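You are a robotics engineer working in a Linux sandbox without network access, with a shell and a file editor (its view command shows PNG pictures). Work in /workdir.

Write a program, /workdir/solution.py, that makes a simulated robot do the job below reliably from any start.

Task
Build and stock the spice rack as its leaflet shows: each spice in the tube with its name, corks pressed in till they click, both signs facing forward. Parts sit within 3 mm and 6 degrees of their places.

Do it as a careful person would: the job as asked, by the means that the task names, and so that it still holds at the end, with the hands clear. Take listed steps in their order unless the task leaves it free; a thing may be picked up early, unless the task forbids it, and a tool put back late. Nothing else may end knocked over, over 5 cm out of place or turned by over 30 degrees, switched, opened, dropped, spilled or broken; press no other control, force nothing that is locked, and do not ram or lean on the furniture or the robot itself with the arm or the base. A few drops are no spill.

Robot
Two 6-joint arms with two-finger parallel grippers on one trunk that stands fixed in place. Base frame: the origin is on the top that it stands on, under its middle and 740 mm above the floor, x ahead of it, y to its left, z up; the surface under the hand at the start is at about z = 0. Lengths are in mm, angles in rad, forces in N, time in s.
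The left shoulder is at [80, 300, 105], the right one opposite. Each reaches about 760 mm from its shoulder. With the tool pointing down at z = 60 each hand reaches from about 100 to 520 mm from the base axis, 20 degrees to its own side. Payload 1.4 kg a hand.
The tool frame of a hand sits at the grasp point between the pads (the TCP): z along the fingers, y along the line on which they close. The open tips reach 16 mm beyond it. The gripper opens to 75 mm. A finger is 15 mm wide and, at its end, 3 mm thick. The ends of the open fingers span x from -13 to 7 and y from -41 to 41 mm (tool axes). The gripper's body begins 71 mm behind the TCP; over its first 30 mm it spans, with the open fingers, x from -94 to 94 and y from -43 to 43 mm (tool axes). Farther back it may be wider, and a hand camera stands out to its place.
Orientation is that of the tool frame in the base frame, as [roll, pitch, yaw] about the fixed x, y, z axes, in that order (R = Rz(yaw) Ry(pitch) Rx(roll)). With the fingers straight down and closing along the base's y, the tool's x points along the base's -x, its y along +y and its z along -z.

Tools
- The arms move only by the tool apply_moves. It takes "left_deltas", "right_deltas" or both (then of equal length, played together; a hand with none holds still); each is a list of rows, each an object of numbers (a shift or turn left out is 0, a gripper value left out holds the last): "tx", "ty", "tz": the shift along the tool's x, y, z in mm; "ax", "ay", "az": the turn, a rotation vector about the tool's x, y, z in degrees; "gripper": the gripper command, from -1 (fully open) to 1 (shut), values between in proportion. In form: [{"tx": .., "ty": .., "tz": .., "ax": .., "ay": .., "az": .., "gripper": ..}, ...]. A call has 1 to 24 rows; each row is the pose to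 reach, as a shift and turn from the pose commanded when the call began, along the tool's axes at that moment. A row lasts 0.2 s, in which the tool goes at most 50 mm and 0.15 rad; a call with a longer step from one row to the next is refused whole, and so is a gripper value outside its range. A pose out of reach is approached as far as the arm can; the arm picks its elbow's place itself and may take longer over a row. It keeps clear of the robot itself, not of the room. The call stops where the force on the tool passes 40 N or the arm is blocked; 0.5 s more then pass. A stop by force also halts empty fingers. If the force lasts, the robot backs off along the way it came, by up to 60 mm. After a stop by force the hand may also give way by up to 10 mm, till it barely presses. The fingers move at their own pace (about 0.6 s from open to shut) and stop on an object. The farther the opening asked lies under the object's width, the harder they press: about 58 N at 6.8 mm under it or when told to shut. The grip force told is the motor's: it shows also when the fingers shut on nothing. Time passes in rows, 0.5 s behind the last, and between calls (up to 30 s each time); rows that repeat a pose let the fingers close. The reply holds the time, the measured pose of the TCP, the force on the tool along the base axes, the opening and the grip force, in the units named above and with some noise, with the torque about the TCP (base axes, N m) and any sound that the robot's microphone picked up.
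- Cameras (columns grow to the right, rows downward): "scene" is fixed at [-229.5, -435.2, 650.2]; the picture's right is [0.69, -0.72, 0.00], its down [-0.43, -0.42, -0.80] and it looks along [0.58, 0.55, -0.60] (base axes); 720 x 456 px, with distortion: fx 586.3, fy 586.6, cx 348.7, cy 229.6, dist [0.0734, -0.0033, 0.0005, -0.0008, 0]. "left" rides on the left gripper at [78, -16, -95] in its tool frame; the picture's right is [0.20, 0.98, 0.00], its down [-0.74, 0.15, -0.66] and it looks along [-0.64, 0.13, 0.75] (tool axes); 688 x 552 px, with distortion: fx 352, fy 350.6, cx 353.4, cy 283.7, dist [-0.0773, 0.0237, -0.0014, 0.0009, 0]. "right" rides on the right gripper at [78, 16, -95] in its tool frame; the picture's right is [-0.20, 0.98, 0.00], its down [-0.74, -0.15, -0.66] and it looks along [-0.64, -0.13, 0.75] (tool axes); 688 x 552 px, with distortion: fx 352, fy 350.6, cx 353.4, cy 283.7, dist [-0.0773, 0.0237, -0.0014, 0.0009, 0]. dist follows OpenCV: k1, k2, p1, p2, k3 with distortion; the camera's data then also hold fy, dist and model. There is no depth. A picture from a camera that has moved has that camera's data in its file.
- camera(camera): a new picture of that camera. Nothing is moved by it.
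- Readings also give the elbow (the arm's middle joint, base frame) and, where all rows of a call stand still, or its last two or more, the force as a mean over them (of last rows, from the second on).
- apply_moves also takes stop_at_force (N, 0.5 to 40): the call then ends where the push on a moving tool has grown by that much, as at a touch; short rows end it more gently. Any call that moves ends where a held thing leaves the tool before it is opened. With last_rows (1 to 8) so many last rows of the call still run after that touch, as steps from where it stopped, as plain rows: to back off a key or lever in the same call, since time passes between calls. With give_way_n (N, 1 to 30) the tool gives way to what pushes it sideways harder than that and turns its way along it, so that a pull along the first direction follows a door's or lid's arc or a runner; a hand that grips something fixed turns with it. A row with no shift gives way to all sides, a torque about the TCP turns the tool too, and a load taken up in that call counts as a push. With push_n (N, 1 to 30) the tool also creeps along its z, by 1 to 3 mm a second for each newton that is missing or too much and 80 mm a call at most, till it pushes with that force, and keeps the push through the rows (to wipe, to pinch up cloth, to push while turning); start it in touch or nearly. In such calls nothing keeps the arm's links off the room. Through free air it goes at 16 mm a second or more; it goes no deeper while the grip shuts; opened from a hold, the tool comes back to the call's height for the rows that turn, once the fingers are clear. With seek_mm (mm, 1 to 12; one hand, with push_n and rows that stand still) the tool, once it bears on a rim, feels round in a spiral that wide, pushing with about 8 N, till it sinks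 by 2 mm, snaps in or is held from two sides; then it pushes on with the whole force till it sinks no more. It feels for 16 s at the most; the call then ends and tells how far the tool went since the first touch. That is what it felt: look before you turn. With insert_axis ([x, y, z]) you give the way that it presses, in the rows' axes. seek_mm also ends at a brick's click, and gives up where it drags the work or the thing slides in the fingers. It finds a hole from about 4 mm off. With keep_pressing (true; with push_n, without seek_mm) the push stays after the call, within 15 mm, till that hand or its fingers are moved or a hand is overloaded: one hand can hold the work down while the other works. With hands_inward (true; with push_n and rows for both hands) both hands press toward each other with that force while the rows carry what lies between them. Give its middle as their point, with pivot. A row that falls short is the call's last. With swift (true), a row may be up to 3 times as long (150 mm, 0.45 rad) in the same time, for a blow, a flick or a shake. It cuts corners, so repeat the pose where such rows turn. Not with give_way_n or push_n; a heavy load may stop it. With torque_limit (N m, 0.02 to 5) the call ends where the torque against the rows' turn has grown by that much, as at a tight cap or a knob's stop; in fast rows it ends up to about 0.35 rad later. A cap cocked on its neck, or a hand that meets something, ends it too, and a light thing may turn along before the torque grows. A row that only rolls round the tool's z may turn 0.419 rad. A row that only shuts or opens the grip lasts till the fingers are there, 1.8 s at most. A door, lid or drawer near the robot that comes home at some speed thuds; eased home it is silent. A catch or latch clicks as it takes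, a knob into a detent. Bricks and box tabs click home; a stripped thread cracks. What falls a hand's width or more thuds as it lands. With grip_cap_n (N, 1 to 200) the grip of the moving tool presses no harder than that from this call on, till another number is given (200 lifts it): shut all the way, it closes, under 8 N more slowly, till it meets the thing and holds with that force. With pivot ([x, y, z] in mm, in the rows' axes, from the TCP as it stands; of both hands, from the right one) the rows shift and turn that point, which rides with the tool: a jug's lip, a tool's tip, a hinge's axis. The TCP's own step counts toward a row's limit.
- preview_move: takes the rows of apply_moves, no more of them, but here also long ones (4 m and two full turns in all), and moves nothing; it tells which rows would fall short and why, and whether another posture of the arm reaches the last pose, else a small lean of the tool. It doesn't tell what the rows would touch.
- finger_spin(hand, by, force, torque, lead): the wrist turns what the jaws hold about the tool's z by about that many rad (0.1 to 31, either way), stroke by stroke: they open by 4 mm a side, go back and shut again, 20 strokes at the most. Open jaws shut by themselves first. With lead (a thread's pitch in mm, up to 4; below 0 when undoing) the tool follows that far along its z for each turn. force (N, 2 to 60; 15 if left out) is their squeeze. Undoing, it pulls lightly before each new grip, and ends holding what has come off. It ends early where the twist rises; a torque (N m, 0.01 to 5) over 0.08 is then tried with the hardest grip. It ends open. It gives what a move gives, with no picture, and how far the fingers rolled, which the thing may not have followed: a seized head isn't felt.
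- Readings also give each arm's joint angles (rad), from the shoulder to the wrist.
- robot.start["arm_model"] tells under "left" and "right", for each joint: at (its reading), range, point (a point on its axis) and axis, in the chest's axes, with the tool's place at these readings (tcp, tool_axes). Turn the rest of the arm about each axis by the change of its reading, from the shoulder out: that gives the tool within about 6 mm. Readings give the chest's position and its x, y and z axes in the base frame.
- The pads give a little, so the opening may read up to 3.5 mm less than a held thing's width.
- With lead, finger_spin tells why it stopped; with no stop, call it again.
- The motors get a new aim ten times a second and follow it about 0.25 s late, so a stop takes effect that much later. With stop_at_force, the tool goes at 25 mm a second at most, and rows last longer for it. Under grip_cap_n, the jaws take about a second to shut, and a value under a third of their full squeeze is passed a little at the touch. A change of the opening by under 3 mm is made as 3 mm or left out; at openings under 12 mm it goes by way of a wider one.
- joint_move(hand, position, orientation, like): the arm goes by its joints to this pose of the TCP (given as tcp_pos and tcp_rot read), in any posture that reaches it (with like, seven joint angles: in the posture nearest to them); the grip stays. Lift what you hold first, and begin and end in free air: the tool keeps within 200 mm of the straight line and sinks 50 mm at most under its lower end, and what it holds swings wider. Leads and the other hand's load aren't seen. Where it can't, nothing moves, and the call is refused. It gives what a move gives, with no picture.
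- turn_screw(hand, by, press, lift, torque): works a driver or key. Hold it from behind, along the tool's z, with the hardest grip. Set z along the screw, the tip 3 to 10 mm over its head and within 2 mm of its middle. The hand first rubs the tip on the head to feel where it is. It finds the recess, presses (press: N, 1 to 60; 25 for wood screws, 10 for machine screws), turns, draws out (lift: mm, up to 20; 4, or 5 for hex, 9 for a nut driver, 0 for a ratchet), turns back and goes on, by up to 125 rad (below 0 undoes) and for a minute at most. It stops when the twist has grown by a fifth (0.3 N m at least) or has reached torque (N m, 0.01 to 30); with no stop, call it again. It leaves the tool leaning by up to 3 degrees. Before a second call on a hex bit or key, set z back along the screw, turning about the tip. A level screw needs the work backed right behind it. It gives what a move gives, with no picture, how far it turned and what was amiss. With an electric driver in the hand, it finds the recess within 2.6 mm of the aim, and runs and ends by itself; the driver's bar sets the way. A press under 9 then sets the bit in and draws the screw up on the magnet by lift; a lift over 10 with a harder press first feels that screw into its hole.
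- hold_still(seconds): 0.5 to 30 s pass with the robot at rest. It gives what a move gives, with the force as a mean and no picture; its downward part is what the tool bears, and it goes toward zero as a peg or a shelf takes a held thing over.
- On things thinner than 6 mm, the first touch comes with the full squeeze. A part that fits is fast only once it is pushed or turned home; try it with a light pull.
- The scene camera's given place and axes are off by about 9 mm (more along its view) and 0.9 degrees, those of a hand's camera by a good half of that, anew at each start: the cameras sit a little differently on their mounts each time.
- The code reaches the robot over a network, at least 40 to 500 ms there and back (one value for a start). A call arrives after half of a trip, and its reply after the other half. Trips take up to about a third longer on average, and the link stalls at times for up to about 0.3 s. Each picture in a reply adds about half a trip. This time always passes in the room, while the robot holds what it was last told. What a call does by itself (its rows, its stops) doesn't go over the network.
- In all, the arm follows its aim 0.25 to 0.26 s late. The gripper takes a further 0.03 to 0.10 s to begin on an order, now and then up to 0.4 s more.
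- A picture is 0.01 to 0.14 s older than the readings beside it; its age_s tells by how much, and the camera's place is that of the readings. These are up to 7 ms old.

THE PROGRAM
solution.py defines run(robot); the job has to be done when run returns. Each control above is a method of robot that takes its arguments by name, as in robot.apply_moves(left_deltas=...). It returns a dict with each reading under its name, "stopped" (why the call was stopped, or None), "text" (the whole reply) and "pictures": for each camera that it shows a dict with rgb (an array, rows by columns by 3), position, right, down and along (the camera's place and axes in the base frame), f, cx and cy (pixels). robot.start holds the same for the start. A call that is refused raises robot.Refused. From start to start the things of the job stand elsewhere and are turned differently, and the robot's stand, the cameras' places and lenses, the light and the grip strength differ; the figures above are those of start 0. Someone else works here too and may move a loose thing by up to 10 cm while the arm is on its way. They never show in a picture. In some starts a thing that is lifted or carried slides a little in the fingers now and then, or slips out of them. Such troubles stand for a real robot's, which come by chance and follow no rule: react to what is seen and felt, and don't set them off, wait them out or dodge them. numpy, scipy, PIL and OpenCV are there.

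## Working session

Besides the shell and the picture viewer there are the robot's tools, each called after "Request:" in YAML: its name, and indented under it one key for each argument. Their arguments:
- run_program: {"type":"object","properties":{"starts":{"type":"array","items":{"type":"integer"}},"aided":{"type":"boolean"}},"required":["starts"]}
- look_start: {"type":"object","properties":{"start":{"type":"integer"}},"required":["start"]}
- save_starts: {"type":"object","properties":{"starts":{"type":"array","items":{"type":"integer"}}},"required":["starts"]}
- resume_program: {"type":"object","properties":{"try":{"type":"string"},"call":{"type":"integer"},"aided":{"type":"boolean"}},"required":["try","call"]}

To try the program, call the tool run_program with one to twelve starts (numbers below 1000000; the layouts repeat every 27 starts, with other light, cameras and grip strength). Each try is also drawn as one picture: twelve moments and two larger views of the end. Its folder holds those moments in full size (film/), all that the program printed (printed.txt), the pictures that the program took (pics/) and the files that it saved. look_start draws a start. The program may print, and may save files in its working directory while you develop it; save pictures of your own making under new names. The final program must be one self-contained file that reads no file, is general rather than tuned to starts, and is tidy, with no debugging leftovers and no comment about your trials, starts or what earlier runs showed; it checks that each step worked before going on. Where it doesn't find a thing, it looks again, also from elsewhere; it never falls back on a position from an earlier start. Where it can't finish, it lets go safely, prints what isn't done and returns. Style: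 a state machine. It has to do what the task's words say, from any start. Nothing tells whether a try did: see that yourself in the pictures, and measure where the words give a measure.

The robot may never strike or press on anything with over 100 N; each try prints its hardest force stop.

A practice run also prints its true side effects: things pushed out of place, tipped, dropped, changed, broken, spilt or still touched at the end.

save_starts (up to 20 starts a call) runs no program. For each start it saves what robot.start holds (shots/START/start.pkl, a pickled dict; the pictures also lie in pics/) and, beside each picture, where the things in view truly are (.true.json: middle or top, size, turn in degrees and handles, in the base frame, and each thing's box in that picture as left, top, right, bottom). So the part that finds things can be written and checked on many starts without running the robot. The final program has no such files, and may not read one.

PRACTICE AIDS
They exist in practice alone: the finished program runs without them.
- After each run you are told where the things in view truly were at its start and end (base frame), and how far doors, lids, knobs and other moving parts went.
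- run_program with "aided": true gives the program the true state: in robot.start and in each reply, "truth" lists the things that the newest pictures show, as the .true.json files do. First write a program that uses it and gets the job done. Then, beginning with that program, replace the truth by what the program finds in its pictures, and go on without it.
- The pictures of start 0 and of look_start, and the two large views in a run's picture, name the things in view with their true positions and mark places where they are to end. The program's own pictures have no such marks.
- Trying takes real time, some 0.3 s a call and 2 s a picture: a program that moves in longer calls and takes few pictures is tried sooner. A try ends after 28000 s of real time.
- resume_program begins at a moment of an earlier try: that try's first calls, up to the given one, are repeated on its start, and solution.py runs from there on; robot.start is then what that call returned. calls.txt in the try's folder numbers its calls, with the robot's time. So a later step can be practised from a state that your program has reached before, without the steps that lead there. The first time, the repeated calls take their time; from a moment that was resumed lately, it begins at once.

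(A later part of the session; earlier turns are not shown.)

```bash
cd /workdir && cat lib/30_shapes.py lib/60_parts.py
```

```text
# ---------------------------------------------------------------------------------------------
# Shapes. An edge sample is a row of a point and a direction.
# ---------------------------------------------------------------------------------------------


def line(a, b, step=4.0):
    a, b = np.array(a, float), np.array(b, float)
    n = max(1, round(norm(b - a) / step))
    return np.c_[a + ((np.arange(n) + 0.5) / n)[:, None] * (b - a), np.tile(unit(b - a), (n, 1))]


def circle(x, y, z, radius, step=3.0):
    a = np.linspace(0, 2 * math.pi, round(2 * math.pi * radius / step), endpoint=False)
    return np.c_[x + radius * np.cos(a), y + radius * np.sin(a), 0 * a + z, -np.sin(a), np.cos(a), 0 * a]


def rectangle(x, y, z, length, width, corner=0.0, step=4.0):
    p = np.array([[1, 1, 0], [-1, 1, 0], [-1, -1, 0], [1, -1, 0]]) * [length / 2, width / 2, 0] + [x, y, z]
    sides = zip(p, np.roll(p, -1, 0))
    return np.vstack([line(a + corner * unit(b - a), b - corner * unit(b - a), step) for a, b in sides])


def posts(length, width, z0, z1, step=4.0):
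    return np.vstack([line((x, y, z0), (x, y, z1), step) for x, y in grid([-1, 1], [-1, 1]) * [length / 2, width / 2]])


@dataclass
class Solid:
    """A box, or an upright cylinder, in the frame of its part."""
    centre: np.ndarray
    half: np.ndarray
    round: bool

    def blocks(self, eye, points, margin):
        """Which of the points it hides from the eye."""
        o, d, half = eye - self.centre, points - eye + 1e-9, self.half + margin
        a, b = (-half - o) / d, (half - o) / d
        enter, leave = np.minimum(a, b).max(-1), np.maximum(a, b).min(-1)
        if self.round:
            dd, od = (d[..., :2] ** 2).sum(-1), d[..., :2] @ o[:2]
            root = np.sqrt(np.maximum(od * od - dd * (o[:2] @ o[:2] - half[0] ** 2), 0))
            enter, leave = np.maximum(enter, (-od - root) / dd), np.minimum(leave, (-od + root) / dd)
        return (enter < leave) & (enter < 1) & (leave > 0)

    def distance(self, points):
        d = np.abs(points - self.centre) - self.half
        if self.round:
            d = np.stack([norm((points - self.centre)[..., :2]) - self.half[0], d[..., 2]], -1)
        return norm(np.maximum(d, 0)) + np.minimum(d.max(-1), 0)

    def surface(self, step=12.0):
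        """Points all over its surface."""
        axes = [np.linspace(-1, 1, math.ceil(2 * h / step) + 1) for h in self.half]
        p = grid(*axes)
        p = p[np.abs(p).max(1) == 1]
        if self.round:
            p[:, :2] = unit(p[:, :2]) * np.abs(p[:, :2]).max(1, keepdims=True)
        return self.centre + p * self.half


def box(length, width, z0, z1, x=0.0, y=0.0):
    return Solid(np.array([x, y, (z0 + z1) / 2]), np.array([length, width, z1 - z0]) / 2, False)


def cylinder(diameter, z0, z1):
    return Solid(np.array([0, 0, (z0 + z1) / 2]), np.array([diameter, diameter, z1 - z0]) / 2, True)


class Shape:
    """The form of a thing, whose origin is in the middle of its underside.

    Its skin is where its colour is read, and its screens are those of its solids that can't be seen through.
    """

    def __init__(self, solids, edges=(), skin=None, screens=None):
        self.solids = solids
        self.screens = screens or solids
        self.edges = np.vstack([np.zeros((0, 6)), *edges])
        self.cloud = np.vstack([s.surface() for s in solids])
        self.skin = self.cloud if skin is None else np.vstack(skin)[:, :3]
        self.height = self.cloud[:, 2].max()
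        self.middle = (self.cloud.min(0) + self.cloud.max(0)) / 2
        self.radius = norm(self.cloud - self.middle).max()
        self.round = solids[0].round

    def blocks(self, eye, points, margin):
        return np.any([s.blocks(eye, points, margin) for s in self.solids], 0)

    def hides(self, eye, points):
        return np.any([s.blocks(eye, points, 0.3) for s in self.screens], 0)

    def distance(self, points):
        return np.min([s.distance(points) for s in self.solids], 0)

    def outline(self, eye):
        """The edge samples that can be seen from the eye."""
        rows = [self.edges]
        for s in self.solids[:1] if self.round else ():
            turn_away = math.acos(min(1.0, s.half[0] / max(norm(eye[:2]), 1e-6)))
            for a in math.atan2(eye[1], eye[0]) + np.array([-turn_away, turn_away]):
                p = s.centre + s.half[0] * np.array([math.cos(a), math.sin(a), 0])
                rows.append(line(p - s.half[2] * Z, p + s.half[2] * Z, 3.0))
        rows = np.vstack(rows)
        return rows[~self.blocks(eye, rows[:, :3], -0.25)]


MORTISE_X = 90.0
SOCKET_X = (-52.0, 0.0, 52.0)
SLOT_Y = 35.0
BAND = (36.5, 58.3)
HEADLINE_Z = 127.6

BASE = Shape([box(216, 92, 0, 22)],
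             [rectangle(0, 0, 22, 216, 92, 6, 6), rectangle(0, 0, 0, 216, 92, 6, 10)]
             + [rectangle(x, 0, 22, 13, 31, 1, 3) for x in (-MORTISE_X, MORTISE_X)]
             + [circle(x, 0, 22, 14.5) for x in SOCKET_X]
             + [line((-half, y + side, 22), (half, y + side, 22), 6)
                for half, y in ((49, SLOT_Y), (29, -SLOT_Y)) for side in (-1.8, 1.8)])
RAIL = Shape([box(216, 48, 0, 12)],
             [rectangle(0, 0, 12, 216, 48, 6, 6), rectangle(0, 0, 0, 216, 48, 6, 10)]
             + [rectangle(x, 0, 12, 13, 31, 1, 3) for x in (-MORTISE_X, MORTISE_X)]
             + [circle(x, 0, 12, 15) for x in SOCKET_X])
UPRIGHT = Shape([box(12, 46, 11, 59), box(11.6, 30, 0, 70)],
                [posts(12, 46, 12, 58, 3), posts(12, 30, 60, 69, 3), posts(12, 30, 2, 10, 3), rectangle(0, 0, 70, 11, 29, 1, 2.5),
                 rectangle(0, 0, 1, 11, 29, 1, 2.5), rectangle(0, 0, 11, 12, 46, 0, 3)]
                + [line((-6, y, 59), (6, y, 59), 2.5) for y in (-23, 23)]
                + [line((x, 16 * s, 59), (x, 23 * s, 59), 2.5) for x in (-6, 6) for s in (-1, 1)])
TUBE = Shape([cylinder(28, 1.5, 105), cylinder(24, 0, 1.5)],
             [circle(0, 0, z, 14.1, 1.5) for z in BAND] + [circle(0, 0, z, 14) for z in (1.5, 105)] + [circle(0, 0, 105.3, 12)],
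             [circle(0, 0, z, 14.1) for z in (39.5, 41.5, 53.5, 55.5)], [cylinder(28, *BAND)])
CORK = Shape([cylinder(29.8, 10.5, 23.4), cylinder(20, 0, 10.5), cylinder(26.6, 23.4, 25)],
             [circle(0, 0, z, radius, 1.7) for z, radius in ((25, 13.55), (23.4, 15), (10.5, 14.7), (0, 10))],
             [circle(0, 0, z, 15) for z in (15, 20)] + [circle(0, 0, 25, 8)])
BARK, STALK, PODS = (Shape([cylinder(2 * radius, 0, length)],
                           [circle(0, 0, z, radius, 2) for z in (0, length)] + [circle(0, 0, z, 5.8, 2) for z in ties],
                           [circle(0, 0, z, radius) for z in (28, 34, 40, 46, 52, 72, 77)])
                     for radius, length, ties in ((6, 80, ()), (6, 84, ()), (5.3, 84, (18.5, 21.5, 60.5, 63.5))))
HEADER = Shape([box(100, 3, 0, 170)],
               [posts(100, 3, 0, 170, 6), rectangle(0, 0, 0, 100, 3), rectangle(0, 0, 170, 100, 3, 0, 2.5),
                line((-50, -1.5, HEADLINE_Z), (50, -1.5, HEADLINE_Z), 2)])
HEADER_HALO = Shape([box(108, 12, 40, 174)])
PRICE = Shape([box(60, 3, 0, 36)], [posts(60, 3, 0, 36, 2.5)] + [rectangle(0, 0, z, 60, 3, 0, 3) for z in (0, 36)])
CARD_STAND = Shape([box(120, 180, 0, 18), box(106, 16, 18, 40, y=69)],
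                   [rectangle(0, 0, 18, 120, 180, 9, 5), rectangle(0, 0, 0, 120, 180, 9, 8)])
FILLING_STAND = Shape([box(112, 250, 0, 18)],
                      [rectangle(0, 0, 18, 112, 250, 9, 6), rectangle(0, 0, 0, 112, 250, 9, 10)]
                      + [circle(-30, y, 18, 14.5) for y in (-90, 0, 90)])


# ---------------------------------------------------------------------------------------------
# The parts of the job
# ---------------------------------------------------------------------------------------------

STANDING = np.eye(4)


@dataclass(eq=False)
class Grip:
    """A way to hold a part: the tool's pose in the part's frame. With a skew, the pads aren't square to the part yet."""
    shape: Shape
    tool: np.ndarray
    width: float
    opening: float
    cost: float
    give: float = 4.5
    exit_angles: tuple = (0, 30, -30, 60, -60, 85, -85)
    skew: np.ndarray = None

    def fits(self, gap):
        """Whether the shut fingers stand as far apart as they would on the part."""
        return self.holds(gap) and self.width - self.give < gap < self.width + 2.5

    def holds(self, gap):
        """Whether there is anything between the shut fingers."""
        return gap > min(self.width / 3, 4)

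    def as_taken(self, tool):
        """The grip that comes of shutting at this pose: the pads centre the part and square it up."""
        x, _, z, _, tilt, _ = untwist(inv(self.tool) @ tool)
        square = self.tool if self.skew is None else inv(self.skew) @ self.tool
        return replace(self, tool=square @ twist([x, 0, z, 0, tilt, 0]), skew=None)

    def exits(self):
        """The straight moves that take the fingers off the part, in tool axes."""
        found = []
        for way in (rot_y(angle * DEG) @ -Z for angle in self.exit_angles):
            for distance in range(40, 125, 5):
                tool = self.tool @ pose(None, distance * way)
                if palm_clearance(self.shape, tool) < 8:
                    break
                if self.shape.distance(apply(tool, np.vstack(FINGER_PIECES[:2]))).min() > 10:
                    found.append(distance * way)
                    break
        return found


def make_grip(shape, point, heading, tilt, width, cost, floor=-math.inf, play=9.0, depth=14.0):
    """A grip on a point that lies so deep between the fingers, which reach no lower than floor."""
    R = rot_z(heading * DEG) @ rot_y(math.pi - tilt * DEG)
    T = pose(R, point - R @ [-2, 0, 16 - depth])
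    T[2, 3] += max(0.0, floor - apply(T, FINGER_PIECES[0])[:, 2].min())
    return Grip(shape, T, width, min(OPEN, width + 2 * play), cost)


def leaning_grips(shape, point, heading, tilts, best_tilt, width, **options):
    return [make_grip(shape, point, heading, tilt, width, abs(tilt - best_tilt) / 25, **options) for tilt in tilts]


def fallen(shape):
    """The pose of a thing that has fallen over about its y."""
    return pose(rot_y(90 * DEG), (-shape.height / 2, 0, shape.solids[0].half[0]))


def fallen_grips(shape, height, width):
    """Grips on a fallen thing at so far from its foot. Those that lean towards its top can stand it up again."""
    rest = fallen(shape)
    grips = (make_grip(shape, apply(rest, height * Z), heading, tilt * side, width, 2.5 + abs(tilt - 28) / 25, 0, depth=8)
             for (heading, side), tilt in itertools.product(((0, -1), (180, 1)), range(0, 43, 7)))
    return [replace(grip, tool=inv(rest) @ grip.tool) for grip in grips]


def palm_clearance(shape, tool):
    """How near the palm comes to a part between the fingers."""
    return shape.distance(apply(tool, PALM_SECTION)).min()


def header_grips():
    """Grips by the faces, from above or from a side, each with the fingers as far in as the palm allows."""
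    grips = []
    for heading, tilt, off in itertools.product((0, 180), range(-60, 101, 10), (0, 15, 30)):
        places = ((side * off, 0, z) for z in range(95, 165, 5) for side in (1, -1))
        tried = (make_grip(HEADER, p, heading, tilt, 3, off / 15 + abs(tilt) / 40, play=11) for p in places)
        grips += itertools.islice((grip for grip in tried if palm_clearance(HEADER, grip.tool) > 10), 1)
    return grips


@dataclass(eq=False)
class Kind:
    """How a sort of part is handled."""
    shape: Shape
    grips: list
    turns: int                      # in how many turns about its z it looks alike
    entry: float = 0.0              # how far over its seat it meets the rim
    pushes: tuple = ()              # the forces that are tried to seat it
    drop: float = 0.0               # how far over its seat it is let go
    squeeze: float = 200.0          # the most that it bears
    rests: tuple = (STANDING,)      # the poses in which it can stay on the table
    reversible: bool = False        # whether its two ends are alike
    leans: tuple = (0.0,)           # how it may lean on its way into a slot or out of one
    cant: float = 0.0               # by how much one corner is lowered to find a slot
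    sweep: float = 0.0              # how far that corner is moved to find the slot's end
    doubt: float = 4.0              # how far over its seat it may seem to be when it is home
    play: float = 2.8               # how far off its seat it may look once it has been let go
    likeness: float = 0.4           # the least share of its edges that a close look has to show
    tint_play: float = 0.35         # how far off its tint may look

    def alike(self, T):
        poses = [T @ pose(rot_z(2 * math.pi * k / self.turns)) for k in range(self.turns)]
        if self.reversible and abs(T[2, 2]) < 0.7:
            poses += [P @ pose(rot_x(math.pi), self.shape.height * Z) for P in poses]
        return poses


def rolling_kind(shape, grips, height, **options):
    """The kind of a round part, which is taken so far from its foot if it has fallen over."""
    return Kind(shape, grips + fallen_grips(shape, height, grips[0].width), 24, rests=(STANDING, fallen(shape)), **options)


def stick_kind(shape):
    floor = shape.height - 20
    grips = leaning_grips(shape, (floor + 12) * Z, 0, range(0, 71, 7), 20, 12, floor=floor, play=11)
    return rolling_kind(shape, grips, floor + 9, entry=101, drop=105 - floor, reversible=True)


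def cork_grips():
    """Grips on the cap. To get at a cork by the arm's own foot, some take it farther out, leaning back or sideways too."""
    grips = {tilt: make_grip(CORK, (4.5 * (tilt < -10), 0, 19), 0, tilt, 30, abs(tilt - 14) / 25, 11.5, depth=7)
             for tilt in range(-42, 50, 7)}
    skews = [pose(rot_x(angle * DEG), 19 * (Z - rot_x(angle * DEG) @ Z)) for angle in (-11, 11)]
    return [*grips.values(), *(replace(grips[tilt], tool=skew @ grips[tilt].tool, cost=3.5, skew=skew)
                               for tilt in (-21, -35) for skew in skews)]


def rail_grips():
    """Grips across the rail, best at its middle."""
    return [make_grip(RAIL, (x, 0, 6), 0, tilt, 48, abs(tilt - 5) / 25 + abs(x) / 13, 2, play=11, depth=7)
            for x in (0, -22, 22, -44, 44) for tilt in range(-42, 43, 7)]


def base_grips():
    """Grips on a wall between two sockets, with a finger in each."""
    grips = (make_grip(BASE, (x, side * (tilt / 6 - 2.5), 15), 90 * side, tilt, 33, abs(tilt) / 10, 12.5, play=7, depth=2)
             for x, side, tilt in itertools.product((-26, 26), (-1, 1), (-8, 0, 8)))
    return [replace(grip, give=11, exit_angles=(0,)) for grip in grips]


BASE_KIND = Kind(BASE, base_grips(), 1, likeness=0.55)
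UPRIGHT_KIND = Kind(UPRIGHT, leaning_grips(UPRIGHT, 48 * Z, 90, range(0, 50, 7), 20, 12, floor=20, play=10)
                    + fallen_grips(UPRIGHT, 49, 46), 2, 11, (12,), rests=(STANDING, fallen(UPRIGHT)), reversible=True)
RAIL_KIND = Kind(RAIL, rail_grips(), 2, 12, (12,), likeness=0.6)
TUBE_KIND = rolling_kind(TUBE, leaning_grips(TUBE, 91 * Z, 0, range(-42, 71, 7), 20, 28, floor=77), 90,
                         entry=72, pushes=(5,), tint_play=0.62)
CORK_KIND = rolling_kind(CORK, cork_grips(), 18, entry=10.5, pushes=(12, 20, 26, 32), tint_play=0.2)
BARK_KIND, PODS_KIND, STALK_KIND = map(stick_kind, (BARK, PODS, STALK))
PRICE_KIND = Kind(PRICE, leaning_grips(PRICE, (0, -5, 31), 90, range(40, 61, 5), 50, 60, floor=18), 1, 12, (3,),
                  squeeze=10, rests=(), cant=6 * DEG, sweep=2)
HEADER_KIND = Kind(HEADER, header_grips(), 1, 12, (4,), rests=(), leans=(0.0, 5 * DEG, -5 * DEG),
                   cant=6 * DEG, sweep=5, doubt=6, play=4.5)


@dataclass(eq=False)
class Thing:
    name: str
    shape: Shape
    T: np.ndarray = None
    last_pose: np.ndarray = None
    last_place: np.ndarray = None

    def middle(self):
        return apply(self.T, self.shape.middle)

    def holds(self, T):
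        """Whether a thing at that pose has its foot in this one."""
        return self.T is not None and self.shape.distance(apply(inv(self.T), T[:3, 3])) < 0

    def lose(self):
        self.last_place, self.last_pose, self.T = self.middle(), self.T, None


class Part(Thing):
    """A part of the kit. Its seat is given in the frame of the base, and its host is the part that it goes into.

    It is handled once the fingers have been at it, put in once they have seated it, and fitted once they have let go.
    """

    def __init__(self, name, kind, step, tint, seat=ORIGIN, host=None):
        super().__init__(name, kind.shape)
        self.kind, self.step, self.tint, self.host = kind, step, np.array(tint), host
        self.seat = pose(None, seat)
        self.handled = self.put_in = self.fitted = False

    def expects(self, sighting):
        """How much a sighting gains or loses by how likely it is that the lost part is there, and lies that way."""
        if self.last_place is None:
            return 0.0
        fell = not stands_upright(sighting.T) and not self.handled
        return np.interp(norm((sighting.middle - self.last_place)[:2]), (120, 300), (0.08, -0.08)) - 0.1 * fell


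class Stand(Thing):
    """A block in which parts wait. It has places for them by their steps."""

    def __init__(self, name, shape, places):
        super().__init__(name, shape)
        self.places = places


def kit():
    """The parts, with their steps in the leaflet and their tints."""
    base = Part("rack base", BASE_KIND, 1, (-0.54, -0.94))
    uprights = [Part(f"{side} upright", UPRIGHT_KIND, 2, (-0.50, -1.01), (x, 0, 11), base)
                for side, x in (("left", -MORTISE_X), ("right", MORTISE_X))]
    rail = Part("top rail", RAIL_KIND, 3, (-0.39, -0.76), (0, 0, 70), base)
    bands = {"red": (-0.64, -1.01), "blue": (0.08, 0.28), "green": (0.08, -0.47)}
    tubes = [Part(f"{colour} tube", TUBE_KIND, 4, tint, (x, 0, 10), rail) for (colour, tint), x in zip(bands.items(), SOCKET_X)]
    sticks = (("cinnamon", BARK_KIND, (-0.51, -0.97)), ("vanilla", PODS_KIND, (-0.29, -0.69)), ("lemongrass", STALK_KIND, (-0.11, -0.76)))
    spices = [Part(name, kind, 5, tint, tube.seat[:3, 3] + 4 * Z, tube) for (name, kind, tint), tube in zip(sticks, tubes)]
    corks = [Part(f"cork of the {tube.name}", CORK_KIND, 6, (-0.31, -0.76), tube.seat[:3, 3] + 94.5 * Z, tube) for tube in tubes]
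    signs = [Part("price sign", PRICE_KIND, 7, (-0.28, -0.90), (0, -SLOT_Y, 10), base),
             Part("header sign", HEADER_KIND, 7.5, (-0.17, -0.42), (0, SLOT_Y, 10), base)]
    return [base, *uprights, rail, *tubes, *spices, *corks, *signs]


def stands():
    return [Stand("card stand", CARD_STAND, {2: [(-28, -5, 6), (28, -5, 6)], 7: [(0, -72, 5)], 7.5: [(0, 69, 5)]}),
            Stand("filling stand", FILLING_STAND, {step: [(x, y, 5) for y in (-90, 0, 90)] for step, x in ((4, -30), (5, 30))})]
```

```bash
cd /workdir && cat lib/75_bench.py
```

```text
# ---------------------------------------------------------------------------------------------
# The bench and what is on it
# ---------------------------------------------------------------------------------------------

TABLE_LOW, TABLE_HIGH = (-20, -480), (680, 800)
TABLE_POINTS = grid(*(np.arange(a + 15, b, 25) for a, b in zip(TABLE_LOW, TABLE_HIGH)), [15])
LABEL = grid(np.arange(-18, 19, 6), [-46.5], [6, 8, 14, 16])
HALF_TURN = pose(rot_z(math.pi))
SIGN_SPREAD = np.array([1, 0.4, 0.7, 0.5 * DEG, 0.4 * DEG, 0.4 * DEG])
SIGN_LEANS = np.linspace(-4.5, 4.5, 11) * DEG
RACK_SPREADS = ((2.5, 2.5, 1.5, 0.3, 0.3, 0.4), (7, 7, 2, 0.3, 0.3, 2))


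def assembly(placed):
    """One shape out of several, each given with its place."""
    solids = [Solid(s.centre + at, s.half, s.round) for shape, at in placed for s in shape.solids]
    return Shape(solids, [shape.edges + np.r_[at, 0, 0, 0] for shape, at in placed])


def level_spreads(shape, T, reaches):
    """The spreads for a thing that rests on the level, within about each of the reaches of a pose."""
    turning = 0 if shape.round and stands_upright(T) else 1 / shape.radius / DEG
    return [(reach, reach, min(reach, 2.5), 0.5, 0.5, reach * turning) for reach in reaches]


def farthest_shift(shape, A, B):
    return norm(apply(A, shape.cloud) - apply(B, shape.cloud)).max()


@dataclass
class Verdict:
    miss: float
    on_base: np.ndarray


class Bench:
    """What is known about the things on the table. The pose of a thing that hasn't been found is None.

    An arm sees the rack a little differently from each posture. The poses of the rack's parts follow the
    latest look, while rack is the level pose of the base that every look starts from.
    """

    def __init__(self):
        self.parts = kit()
        self.base, self.rail = self.step(1) + self.step(3)
        self.stands = stands()
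        self.scenery = list(fixtures())
        self.clutter = []
        self.rack = None
        self.unseen = np.ones(len(TABLE_POINTS))
        self.empty_places = []

    def step(self, number):
        return [part for part in self.parts if part.step == number]

    def things(self, *but):
        return [thing for thing in (*self.parts, *self.stands, *self.scenery) if thing.T is not None and thing not in but]

    def obstacles(self, *but):
        """The things, and what is better kept clear of as well: clutter, a lost part's last pose, the tall sign's sway."""
        parts = [part for part in self.parts if part not in but]
        ghosts = [Thing(part.name, part.shape, part.last_pose) for part in parts if part.T is None and part.last_pose is not None]
        halos = [Thing(part.name, HEADER_HALO, part.T) for part in parts if part.T is not None and part.shape is HEADER]
        return self.things(*but) + self.clutter + ghosts + halos

    def seat(self, part):
        return self.base.T @ part.seat

    def is_seated(self, part):
        return norm((part.T - self.seat(part))[:3, 3]) < 3

    def ends(self, part):
        """Where a part is, and where it has to go."""
        return np.array([part.middle(), apply(self.rack @ part.seat, part.shape.middle)])

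    def centre(self):
        """The middle of the work."""
        return np.mean([300 * X] + [part.middle() for part in self.parts if part.T is not None], 0)

    def over_seat(self, part, point):
        return bool(part.host and part.host.fitted) and point is not None and norm((point - self.seat(part)[:3, 3])[:2]) < 20

    def frame(self):
        """The wooden parts of the rack, as far as it is built."""
        return [part for part in self.parts if part is self.base or part.fitted and part.step <= 3]

    def outline(self, holder, landmarks=()):
        """The shape by which the rack or a stand is known."""
        if holder is self.base:
            return assembly([(part.shape, part.seat[:3, 3]) for part in (*self.frame(), *landmarks)])
        flat = [(part.shape, at) for step, places in holder.places.items() for part, at in zip(self.step(step), places)
                if not (part.fitted or part.shape.round)]
        return assembly([(holder.shape, ORIGIN), *flat])

    def contents(self, holder):
        """The parts that are in the rack or in a stand."""
        if holder is self.base:
            return [part for part in self.parts[1:] if part.fitted]
        return [part for part in self.parts if part.T is not None and holder.holds(part.T)]

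    def move(self, holder, T):
        """Takes it that the rack or a stand is at a pose, with all that is in it."""
        for part in self.contents(holder):
            part.T = T @ (part.seat if part.fitted else inv(holder.T) @ part.T)
        holder.T = T

    def fix_rack(self):
        """Lets later looks start from where the rack was seen last."""
        T = self.base.T
        self.rack = pose(rot_z(math.atan2(T[1, 0], T[0, 0])), T[:3, 3] * [1, 1, 0])
        self.move(self.base, self.rack)

    # Finding things anywhere

    def learn(self, pictures):
        """Calibrates the arms from pictures of the whole table, and finds what stands on it."""
        bundle = Bundle(pictures)
        bundle.solve((30, 20, 10, 6, 3, 2, 1, 0.7))
        bundle.mark_table()
        bundle.solve((3, 1.5, 0.7))
        overview = Overview(pictures, TABLE_LOW, TABLE_HIGH)
        self.find_holders(overview, 0.3)
        self.find(self.rail, overview, 0.3)
        flat = [thing for thing in (self.base, self.rail, *self.stands) if thing.T is not None]
        bundle.solve((3, 3, 2, 2, 1.5, 1, 1, 0.7, 0.7, 0.7), flat)
        overview = Overview(pictures, TABLE_LOW, TABLE_HIGH)
        self.find_holders(overview)
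        for step in (7.5, 2, 7, 5):
            self.find(self.step(step)[0], overview)
        self.scenery += find_leaflets(bundle.points[bundle.sure()], self.things())
        for step in (3, 4, 6):
            self.find(self.step(step)[0], overview)
        self.map_clutter(overview)
        self.note_seen(pictures)

    def look_for(self, part, pictures, radius, keen):
        """Looks for a part within a radius of where it was. A keen look asks less of a likeness."""
        overview = Overview(pictures, TABLE_LOW, TABLE_HIGH)
        self.note_seen(pictures)
        self.find_holders(overview, 0.3 if keen else 0.4)
        if part.last_place is not None and part is not self.base:
            low, high = (part.last_place[:2] + side * (radius + 60 + part.shape.radius) for side in (-1, 1))
            overview = Overview(pictures, np.maximum(low, TABLE_LOW), np.minimum(high, TABLE_HIGH))
        if part is not self.base:
            self.find(part, overview, 0.35 if keen else 0.45)

    def note_seen(self, pictures):
        for picture in pictures:
            self.unseen *= 1 - 0.5 * view_worth(picture, TABLE_POINTS, self.obstacles())
        for thing in self.things():
            self.unseen[thing.shape.distance(apply(inv(thing.T), TABLE_POINTS)) < 10] = 0

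    def find_holders(self, overview, least=0.4):
        """Finds the rack and the stands. One that has been seen before can't have gone far."""
        for holder in (self.base, *self.stands):
            shape, others = self.outline(holder), self.things(holder, *self.contents(holder))
            needed = least
            if holder.T is not None:
                there = examine(overview.pictures, shape, holder.T, others)
                if there.support > 0.5:
                    self.move(holder, there.T)
                if there.support > 0.65 or not there.in_view:
                    continue
                needed = max(least, there.support + 0.1)
            found = overview.matches(from_above(shape, STANDING), 2 if holder is self.base else 1, 3, others)
            seen = [(score, examine(overview.pictures, shape, T, others, rise=1.5)) for score, T in found
                    if holder.T is None or norm(T[:3, 3] - holder.T[:3, 3]) < 200]
            seen = [(score * sighting.support, sighting.T) for score, sighting in seen if sighting.support > needed]
            if seen:
                T = max(seen, key=lambda pair: pair[0])[1]
                self.move(holder, self.turned_right(T, overview.pictures) if holder is self.base else T)
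        if self.base.T is not None:
            self.fix_rack()

    def turned_right(self, T, pictures):
        """Of the two like poses of the base, the one that has the labels in front. The middle label is blue."""
        if self.base.fitted or self.base.handled:
            return max(T, T @ HALF_TURN, key=lambda T: T[:3, 0] @ self.rack[:3, 0])
        near = min(T, T @ HALF_TURN, key=lambda T: apply(T, LABEL)[:, 0].mean())
        blue = [tint_at(pictures, BASE, near, self.things(self.base), LABEL + x * X)[1] for x in (0, SOCKET_X[0])]
        return near if blue[0] - blue[1] > 0.35 else near @ HALF_TURN

    def find(self, part, overview, least=0.45):
        """Looks for a part, and for the lost ones of its step: in the stands, in its seat, then on the table."""
        lost = [other for other in self.step(part.step) if other.T is None]
        kinds, others = list(dict.fromkeys(other.kind for other in lost)), self.things()

        def likely(kind, places, *reaches):
            seen = (examine(overview.pictures, kind.shape, T, others, *reaches) for T in places)
            seen = (replace(s, support=s.support + max(other.expects(s) for other in lost)) for s in seen)
            return [s for s in seen if s.support > least and self.misses_at(s.T) < 2
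                    and min(norm(s.tint - other.tint) for other in lost) < kind.tint_play]

        places = [stand.T @ pose(None, at) for stand in self.stands if stand.T is not None for at in stand.places.get(part.step, ())]
        places = [T for T in places if all(norm((T - other.T)[:3, 3]) > 10 for other in others)]
        seen = [s for kind in kinds for s in likely(kind, places, 1.5)]
        if part in lost and (part.put_in or self.over_seat(part, part.last_place)) and not part.kind.drop:
            seen += [s for s in likely(part.kind, [self.seat(part)], 1.5, 4) if s.support > (0.55 if part.put_in else 0.63)]
        for kind in kinds if len(distinct(seen)) < len(lost) or part.kind is TUBE_KIND else ():
            for rest in kind.rests if part.handled or least < 0.4 else kind.rests[:1]:
                turns = 999 if kind.shape.round and stands_upright(rest) else 2 if kind.reversible or kind.turns == 2 else 1
                seen += likely(kind, [T @ rest for _, T in overview.matches(from_above(kind.shape, rest), turns, 12, others)])
        self.assign(lost, distinct(seen)[:len(lost)])

    def miss(self, part):
        """Notes that a part isn't where it was taken to be."""
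        self.empty_places.append(part.T[:3, 3])
        part.lose()

    def misses_at(self, T):
        return sum(norm(T[:3, 3] - place) < 15 for place in self.empty_places)

    def assign(self, parts, sightings):
        """Gives each sighting to the part whose tint it has."""
        choices = itertools.permutations(parts, len(sightings))
        best = min(choices, key=lambda chosen: sum(norm(part.tint - seen.tint) ** 2 for part, seen in zip(chosen, sightings)))
        for part, seen in zip(best, sightings):
            part.T = seen.T

    def map_clutter(self, overview):
        heights = np.maximum(overview.heights(), 18 * overview.coloured())
        for thing in self.things():
            level = heights if thing.name == "leaflet" else np.minimum(heights, thing.middle()[2])
            margin = 45 if thing.name == "arm foot" else 20
            heights[thing.shape.distance(apply(inv(thing.T), np.dstack([overview.xy, level]))) < margin] = 0
        patches, _ = ndimage.label(heights)
        heights[np.bincount(patches.ravel())[patches] < 45] = 0
        self.clutter = [Thing("clutter", Clutter(overview.low, heights), np.eye(4))]

    # Looking closely

    def spot(self, picture, part, T, reaches):
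        """The pose of a part that should be within about the reaches of T, or None if it isn't."""
        for holder in (self.base, *self.stands) if part.kind.cant else ():
            if holder.holds(T):
                return self.spot_sign(picture, part, holder, apply(inv(holder.T), T[:3, 3]))
        found, fit = locate_widely(picture, part.shape, T, level_spreads(part.shape, T, reaches), self.things(part),
                                   pose(None, apply(T, part.shape.middle)))
        if fit.count < 25:
            return T
        return found if fit.support > part.kind.likeness and abs(found[2, 3] - T[2, 3]) < 10 else None

    def spot_sign(self, picture, sign, holder, foot):
        """A sign shows too little of itself from the side, so it is found by the block that it stands in."""
        if not self.locate_holder(picture, holder, apply(holder.T, foot), RACK_SPREADS[:1]):
            return None
        upright = holder.T @ pose(None, foot)
        found, fit = self.locate_sign(picture, sign, upright)
        return found if fit.count >= 25 and fit.support > 0.45 else upright

    def locate_sign(self, picture, sign, T):
        """Fits a sign that stands in a slot at that pose, but for its lean."""
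        fits = (locate([picture], sign.shape, T @ pose(rot_x(lean)), SIGN_SPREAD, self.things(sign)) for lean in SIGN_LEANS)
        return max(fits, key=lambda found: found[1].support * min(found[1].count, 50))

    def locate_holder(self, picture, holder, near, spreads, others=(), landmarks=()):
        """Fits the rack or a stand, most closely around a point. Returns False if the picture shows that it is gone.

        The farther a fit lies from where the thing was, the better it has to be.
        """
        own = self.frame() if holder is self.base else [holder, *(part for part in self.contents(holder) if not part.shape.round)]
        others = [*self.things(*own, *landmarks), *others]
        T, fit = locate_widely(picture, self.outline(holder, landmarks), holder.T, spreads, others, pose(None, near))
        shift = norm((apply(T @ inv(holder.T), near) - near)[:2])
        there = fit.support > np.interp(shift, (3, 7), (0.4 if holder is self.base else 0.58, 0.6))
        if there:
            self.move(holder, T)
        return there or fit.count < 60

    def locate_rack(self, picture, near, others=()):
        """Fits the rack. Once it is stocked, its corks serve as landmarks where little of its frame is in view."""
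        self.move(self.base, self.rack)
        corks = self.step(6)
        shown = visible_edges(picture, self.outline(self.base), self.rack, [*self.things(*self.frame()), *others])
        landmarks = corks if len(shown) < 100 and all(cork.fitted for cork in corks) else ()
        return self.locate_holder(picture, self.base, near, RACK_SPREADS, others, landmarks)

    def tube_sway(self, picture, tube, others):
        """How far the mouth of a tube in the rack is off its place."""
        spread = np.array([0.5, 0.5, 0.2, 0.8 * DEG, 0.8 * DEG, 0])
        T, fit = locate([picture], TUBE, tube.T, spread, [*self.things(tube), *others], (4, 2))
        return (apply(T, TUBE.height * Z) - apply(tube.T, TUBE.height * Z)) * [1, 1, 0] * (fit.support > 0.3)

    def judge(self, parts, pictures):
        """For each fitted part that the pictures show: how far it is off its seat at best, and its pose on the base."""
        verdicts = {}
        for picture in pictures:
            self.locate_rack(picture, np.mean([part.middle() for part in parts], 0))
            for part in parts:
                loose = bool(part.kind.drop)
                spread = (3, 3, 1.5, 3, 3, 0) if loose else (1, 1, 2.5, 2.5, 1.5, 0)
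                T, fit = (self.locate_sign(picture, part, part.T) if part.kind.cant
                          else locate_widely(picture, part.shape, part.T, [spread], self.things(part), part.T))
                miss = 0.0 if loose else norm(apply(T, part.shape.middle) - part.middle())
                there = fit.support > (0.25 if loose else 0.38 if part.kind.cant else 0.47)
                if fit.count >= (15 if loose else 35):
                    verdict = Verdict(miss if there else math.inf, inv(self.base.T) @ T)
                    verdicts[part] = min(verdict, verdicts.get(part, verdict), key=lambda verdict: verdict.miss)
        return verdicts

    def site(self, part, T, things, rise=None):
        """The site of a part at a pose. The fingers may come close to the tube that it goes into."""
        if self.over_seat(part, T[:3, 3]) and part.host.shape is TUBE:
            things = [thing for thing in things if thing is not part.host]
        return Site(part, T, things, rise)

    def seat_site(self, part, things):
        """Where a part has to go."""
        kind = part.kind
        return self.site(part, shifted(self.seat(part), kind.drop * Z), things, kind.entry - kind.drop + HOVER)
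```

```bash
cd /workdir && sed -n 1,330p lib/90_job.py
```

```text
# ---------------------------------------------------------------------------------------------
# The job
# ---------------------------------------------------------------------------------------------

SURVEY_POSES = {
    "left": ((85, 280, 200, 20, -90, 35), (80, 260, 200, 15, 10, 20), (45, 330, 210, 15, 80, 15), (25, 240, 200, 15, 0, 0),
             (45, 220, 240, 30, -100, 10), (10, 310, 240, 25, -110, 25), (-5, 300, 210, 15, -40, 15),
             (-5, 200, 210, 18, 20, -15), (-30, 220, 200, 15, -20, 0), (-25, 320, 210, 25, -110, 35),
             (-45, 240, 220, 25, -110, 15), (-55, 260, 200, 15, -10, 10), (-40, 340, 200, 20, 40, -15),
             (-65, 170, 240, 35, 110, 0)),
    "right": ((-5, 240, 200, 15, -90, -5), (5, 300, 210, 15, -30, 15), (10, 210, 200, 15, 20, -15), (35, 220, 200, 15, -10, 0),
              (30, 230, 220, 30, 90, -25), (40, 330, 220, 25, 110, -35), (60, 270, 220, 35, 110, -35),
              (55, 260, 200, 15, 10, -10), (45, 340, 200, 20, -40, 15), (65, 170, 240, 35, -110, 0))}
SEARCH_RADII = (90, 160, 300, 600)
PECKS = ((0, 0), (-1, 0), (1, 0), (-2, 0), (2, 0), (0, 1), (0, -1), (-3, 0), (3, 0), (-1, 1), (1, -1), (-1, -1), (1, 1),
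         (0, 2), (0, -2))
GRIP_SPREADS = ((2.5, 0.6, 1.2, 0.5, 0.7, 0.5), (5, 0.6, 5, 0.5, 7, 0.5), (12, 0.6, 12, 0.5, 20, 0.5))
HELD_SIGN_SPREAD = np.array([1.5, 0.6, 1.2, 0.5 * DEG, 0.7 * DEG, 0.5 * DEG])
TIPPING_PUSHES = (3.2, 3.8, 3.0, 4.4, 3.5, 2.6, 5.0, 4.0, 2.0, 3.2)
MOST_TRIES = 9
MOST_TROUBLES = 40


class State(Enum):
    WAKE = auto()
    SURVEY = auto()
    SEARCH = auto()
    CHOOSE = auto()
    REACH = auto()
    GRASP = auto()
    TURN = auto()
    REPLAN = auto()
    CARRY = auto()
    AIM = auto()
    INSERT = auto()
    WITHDRAW = auto()
    PRESS = auto()
    BALANCE = auto()
    SET_DOWN = auto()
    REGRIP = auto()
    RELEASE = auto()
    CHECK = auto()
    INSPECT = auto()
    RECOVER = auto()
    GIVE_UP = auto()
    DONE = auto()


class Job:
    """The state machine. Each state is the method of its name, which returns the next state.

    One arm works at a time, while the other is parked. It moves part along legs; hold is the hold that it is
    making for or has, and way_back the pose to which it can draw back in a straight line. A part that is
    only put aside is to end far from the points away_from.
    """

    def __init__(self, robot):
        self.arms = [Arm(robot, hand) for hand in SIDE]
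        self.bench = Bench()
        self.stage = State.WAKE
        self.part = self.wanted = self.hold = self.way_back = self.away_from = None
        self.legs = []
        self.carrying = False
        self.pecks = 0
        self.tries = Counter()
        self.searches = Counter()

    def run(self):
        state, troubles = State.WAKE, 0
        while state is not State.DONE:
            try:
                state = getattr(self, state.name.lower())()
            except Exception as trouble:
                print(f"{state.name}: {trouble}")
                troubles += 1 if self.stage is State.CHOOSE else MOST_TROUBLES / 4
                state = State.RECOVER if troubles < MOST_TROUBLES else State.GIVE_UP

    # Getting about

    def load(self):
        return apply(inv(self.hold.grip.tool), self.part.shape.cloud) if self.carrying else None

    def way_to(self, q):
        arm, bench = self.arm, self.bench
        return route(arm, q, bench.obstacles(), self.load()) or route(arm, q, bench.things(), self.load())

    def travel(self, q, way=None):
        arm = self.arm
        way = way or self.way_to(q)
        if way is None:
            arm.shunned.append(q)
            raise Trouble(f"the {arm.hand} arm has no free way")
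        self.way_back = None
        if not arm.anchored:
            arm.anchor()
        arm.follow(way)
        if np.abs(arm.q - q).max() > 6 * DEG:
            arm.barred.append(q)
            arm.anchor()
            raise Trouble(f"the {arm.hand} arm fell short")

    def use(self, arm):
        if arm is not self.arm:
            self.travel(parking(self.arm.hand))
            self.arm = arm

    def look_over(self, points, weights, count):
        """New pictures from wherever the points can be seen best."""
        arms = [self.arm] if self.carrying else self.arms
        chosen = choose_lookouts(arms, points, weights, self.bench.obstacles(), count, self.load())
        pictures = []
        for arm, q in sorted(chosen, key=lambda option: option[0] is not self.arm):
            self.use(arm)
            if way := self.way_to(q):
                self.travel(q, way)
                pictures.append(arm.picture())
        return pictures

    def look_at(self, parts, count):
        points = np.vstack([apply(part.T, part.shape.edges[::8, :3]) for part in parts])
        return self.look_over(points, np.ones(len(points)), count)

    # Finding out where things are

    def wake(self):
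        """Lifts the hands off the table, and finds how their cameras sit."""
        for arm in self.arms:
            if arm.T[2, 3] < 200:
                arm.rise()
            arm.anchor()
            for swing in (25, 0, 45):
                arm.follow([inverse(arm.hand, polar_pose(arm.hand, swing * SIDE[arm.hand], 250, 300, 65))])
                if arm.find_camera() > 0.6:
                    break
            arm.follow([parking(arm.hand)])
        self.stage = State.SURVEY
        return State.SURVEY

    def survey(self):
        pictures = []
        for arm in self.arms:
            for numbers in SURVEY_POSES[arm.hand]:
                arm.follow([inverse(arm.hand, polar_pose(arm.hand, *numbers))])
                pictures.append(arm.picture())
            arm.follow([parking(arm.hand)])
        self.bench = Bench()
        self.bench.learn(pictures)
        self.stage = State.CHOOSE
        return State.CHOOSE

    def search(self):
        """Looks for a part, first near where it was last known to be, and each time farther afield."""
        bench, part, self.wanted = self.bench, self.wanted, None
        rounds, turn_in_round = divmod(self.searches[part], len(SEARCH_RADII))
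        radius = SEARCH_RADII[turn_in_round]
        self.searches[part] += 1
        if part.last_place is None:
            weights = bench.unseen * np.exp(-(norm(TABLE_POINTS - bench.centre()) / 350) ** 2)
        else:
            weights = np.exp(-(norm((TABLE_POINTS - part.last_place)[:, :2]) / radius) ** 2)
            weights *= bench.unseen + 0.1 if turn_in_round > 1 else 1
        pictures = self.look_over(TABLE_POINTS, weights, 6)
        bench.look_for(part, pictures, radius, rounds > 0)
        print(f"{part.name}: {'not found' if part.T is None else 'found'}")
        if part.put_in and (part.kind.drop and turn_in_round if part.T is None else bench.is_seated(part)):
            part.fitted, part.T = True, bench.seat(part)
        return State.REPLAN if self.carrying else State.CHOOSE

    # Deciding what to do next

    def choose(self):
        bench = self.bench
        if bench.base.T is not None and bench.base.T[0, 1] > (0.9 if self.tries[bench.base] < 6 else 0):
            bench.base.fitted = True
        waiting = [part for part in bench.parts if not part.fitted]
        if not waiting:
            return State.INSPECT
        due = [part for part in waiting if part.step == waiting[0].step]
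        for part in waiting:
            if part.T is None and self.searches[part] < len(SEARCH_RADII) * (2 if part in due else 1):
                self.wanted = part
                return State.SEARCH
        due = [part for part in due if part.T is not None and self.tries[part] < MOST_TRIES]
        for part in sorted(due, key=lambda part: self.tries[part]):
            if self.begin(part):
                return State.REACH
        for part in due:
            self.tries[part] += 1
            if (other := self.blocker(part)) and self.begin(other, bench.ends(part)):
                return State.REACH
        for part in due:
            if part is not bench.base and self.tries[part] > 2:
                bench.miss(part)
            elif part is not bench.base:
                part.lose()
        return State.CHOOSE if due else State.GIVE_UP

    def begin(self, part, away_from=None):
        """Plans a part's trip. Returns whether there is one."""
        self.part, self.away_from, self.legs = part, away_from, self.plan(part, away_from)
        self.tries[part] += bool(self.legs)
        return bool(self.legs)

    def plan(self, part, away_from=None, without=()):
        """The legs that take a part to its seat, or else to the table away from some points; or None."""
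        bench = self.bench
        for things in (bench.obstacles(part, *without), bench.things(part, *without)):
            for _ in range(25):
                start = InHand(self.hold) if self.carrying else bench.site(part, part.T, things)
                if part is bench.base:
                    legs = plan_turn(self.arms, part, start, things)
                elif away_from is None:
                    legs = plan_trip(self.arms, part, start, bench.seat_site(part, things), things)
                else:
                    legs = plan_aside(self.arms, part, start, things, away_from)
                if legs is None:
                    break
                if all(hold.allowed(hold.arm is self.arm) for leg in legs for hold in (leg.pick, leg.place) if hold.cost):
                    return legs
        return None

    def blocker(self, part):
        """A loose part that keeps this one from being taken or from being put in; or None."""
        loose = [other for other in self.bench.parts[1:]
                 if other is not part and other.T is not None and other.kind.rests and not other.fitted]
        loose.sort(key=lambda other: other.shape.distance(apply(inv(other.T), self.bench.ends(part))).min())
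        return next((other for n, other in enumerate(loose[:5]) if self.plan(part, without=loose[:n + 1])), None)

    def replan(self):
        """Plans the rest of the trip for the part as it is held now."""
        self.tries[self.part] += 1 / 3
        if self.tries[self.part] > MOST_TRIES:
            return State.GIVE_UP
        self.legs = self.plan(self.part, self.away_from) or self.legs
        self.legs[0].place.grip = self.hold.grip
        return State.CARRY

    def off_plan(self):
        """Whether the part has slid in the fingers, or its place has moved, by more than the plan allows for."""
        planned = self.legs[0].place
        slip = untwist(inv(planned.grip.tool) @ self.hold.grip.tool)
        return norm(slip[:3]) > 6 or norm(slip[3:]) > 4 * DEG or norm((planned.T - self.hold.T)[:2, 3]) > 10

    # Picking a part up

    def reach(self):
        """Brings the open hand near the part, and looks whether it is still there."""
        hold = self.hold = self.legs[0].pick
        self.use(hold.arm)
        self.arm.open_to(hold.grip.opening)
        self.travel(self.arm.angles(hold.outside()))
        self.aim_at_part((2.5, 5, 12))
        return State.GRASP

    def aim_at_part(self, reaches):
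        """Moves the aim to where the part is. If it has been missed there before and found again, the fingers decide."""
        bench, part, hold = self.bench, self.part, self.hold
        T = bench.spot(self.arm.picture(), part, hold.T, reaches)
        if T is not None:
            moved = farthest_shift(part.shape, T, hold.T)
            part.T = hold.T = T
            if moved > 10:
                raise Trouble(f"the {part.name} has been moved")
        elif not bench.misses_at(hold.T):
            bench.miss(part)
            raise Trouble(f"the {part.name} isn't where it was")

    def grasp(self):
        """Puts the fingers round the part, and has a last look from there."""
        arm, hold = self.arm, self.hold
        self.way_back = hold.outside()
        arm.slide(hold.outside())
        self.part.handled = True
        arm.slide(shifted(hold.tool(), 3 * unit(hold.back)))
        arm.settle(hold.tool(), tolerance=1.0)
        self.aim_at_part((1.5, 4))
        arm.settle(hold.tool(), tolerance=1.0)
        return self.take()

    def take(self):
        """Shuts the fingers on the part and, unless it is the base, lifts it out."""
        arm, hold, part = self.arm, self.hold, self.part
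        arm.shut(part.kind.squeeze)
        if not hold.grip.fits(arm.gap):
            self.bench.miss(part)
            raise Trouble(f"the fingers missed the {part.name}")
        hold.grip = hold.grip.as_taken(inv(hold.T) @ arm.T)
        self.searches[part] = 0
        if self.legs[0].way:
            return State.TURN
        part.T = part.last_pose = None
        self.carrying, self.way_back = True, hold.tool(hold.rise)
        arm.slide(hold.tool(hold.rise), 0.15)
        self.look_at_grip()
        return State.CARRY

    def turn(self):
        """Slides the base round on the table, bearing down on it a little. It gives too little hold to be carried."""
        arm, hold, leg = self.arm, self.hold, self.legs[0]
        try:
            arm.follow([arm.angles(shifted(T, (hold.T[2, 3] - 1.5) * Z) @ hold.grip.tool) for T in leg.way[1:]], 0.25)
            arm.ease(arm.T, 8, 0.3)
        finally:
            self.part.T, hold.back = hold.part_pose(), leg.place.back
            hold.T, self.way_back = self.part.T, shifted(arm.T, hold.back)
            self.bench.fix_rack()
        return State.RELEASE

    def look_at_grip(self):
        """Makes sure that the part is in the hand, and finds how it sits there. Returns the picture."""
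        arm, hold, part = self.arm, self.hold, self.part
        if not hold.grip.holds(arm.gap):
            raise Trouble(f"the {part.name} has left the fingers")
        picture = arm.picture()
        T, fit = locate_widely(picture, part.shape, hold.part_pose(), GRIP_SPREADS, self.bench.things(), arm.T, (4, 2))
        if fit.support > 0.3:
            hold.grip = replace(hold.grip, tool=inv(T) @ arm.T)
        return picture

    # Putting it in its place

    def carry(self):
        self.hold = replace(self.legs[0].place, grip=self.hold.grip)
        if self.off_plan():
            return State.REPLAN
        self.travel(self.arm.angles(self.hold.tool(self.hold.rise)))
        self.pecks, self.arm.heard, self.part.put_in = 0, "", False
        return State.AIM if len(self.legs) == 1 and self.away_from is None else State.SET_DOWN
```

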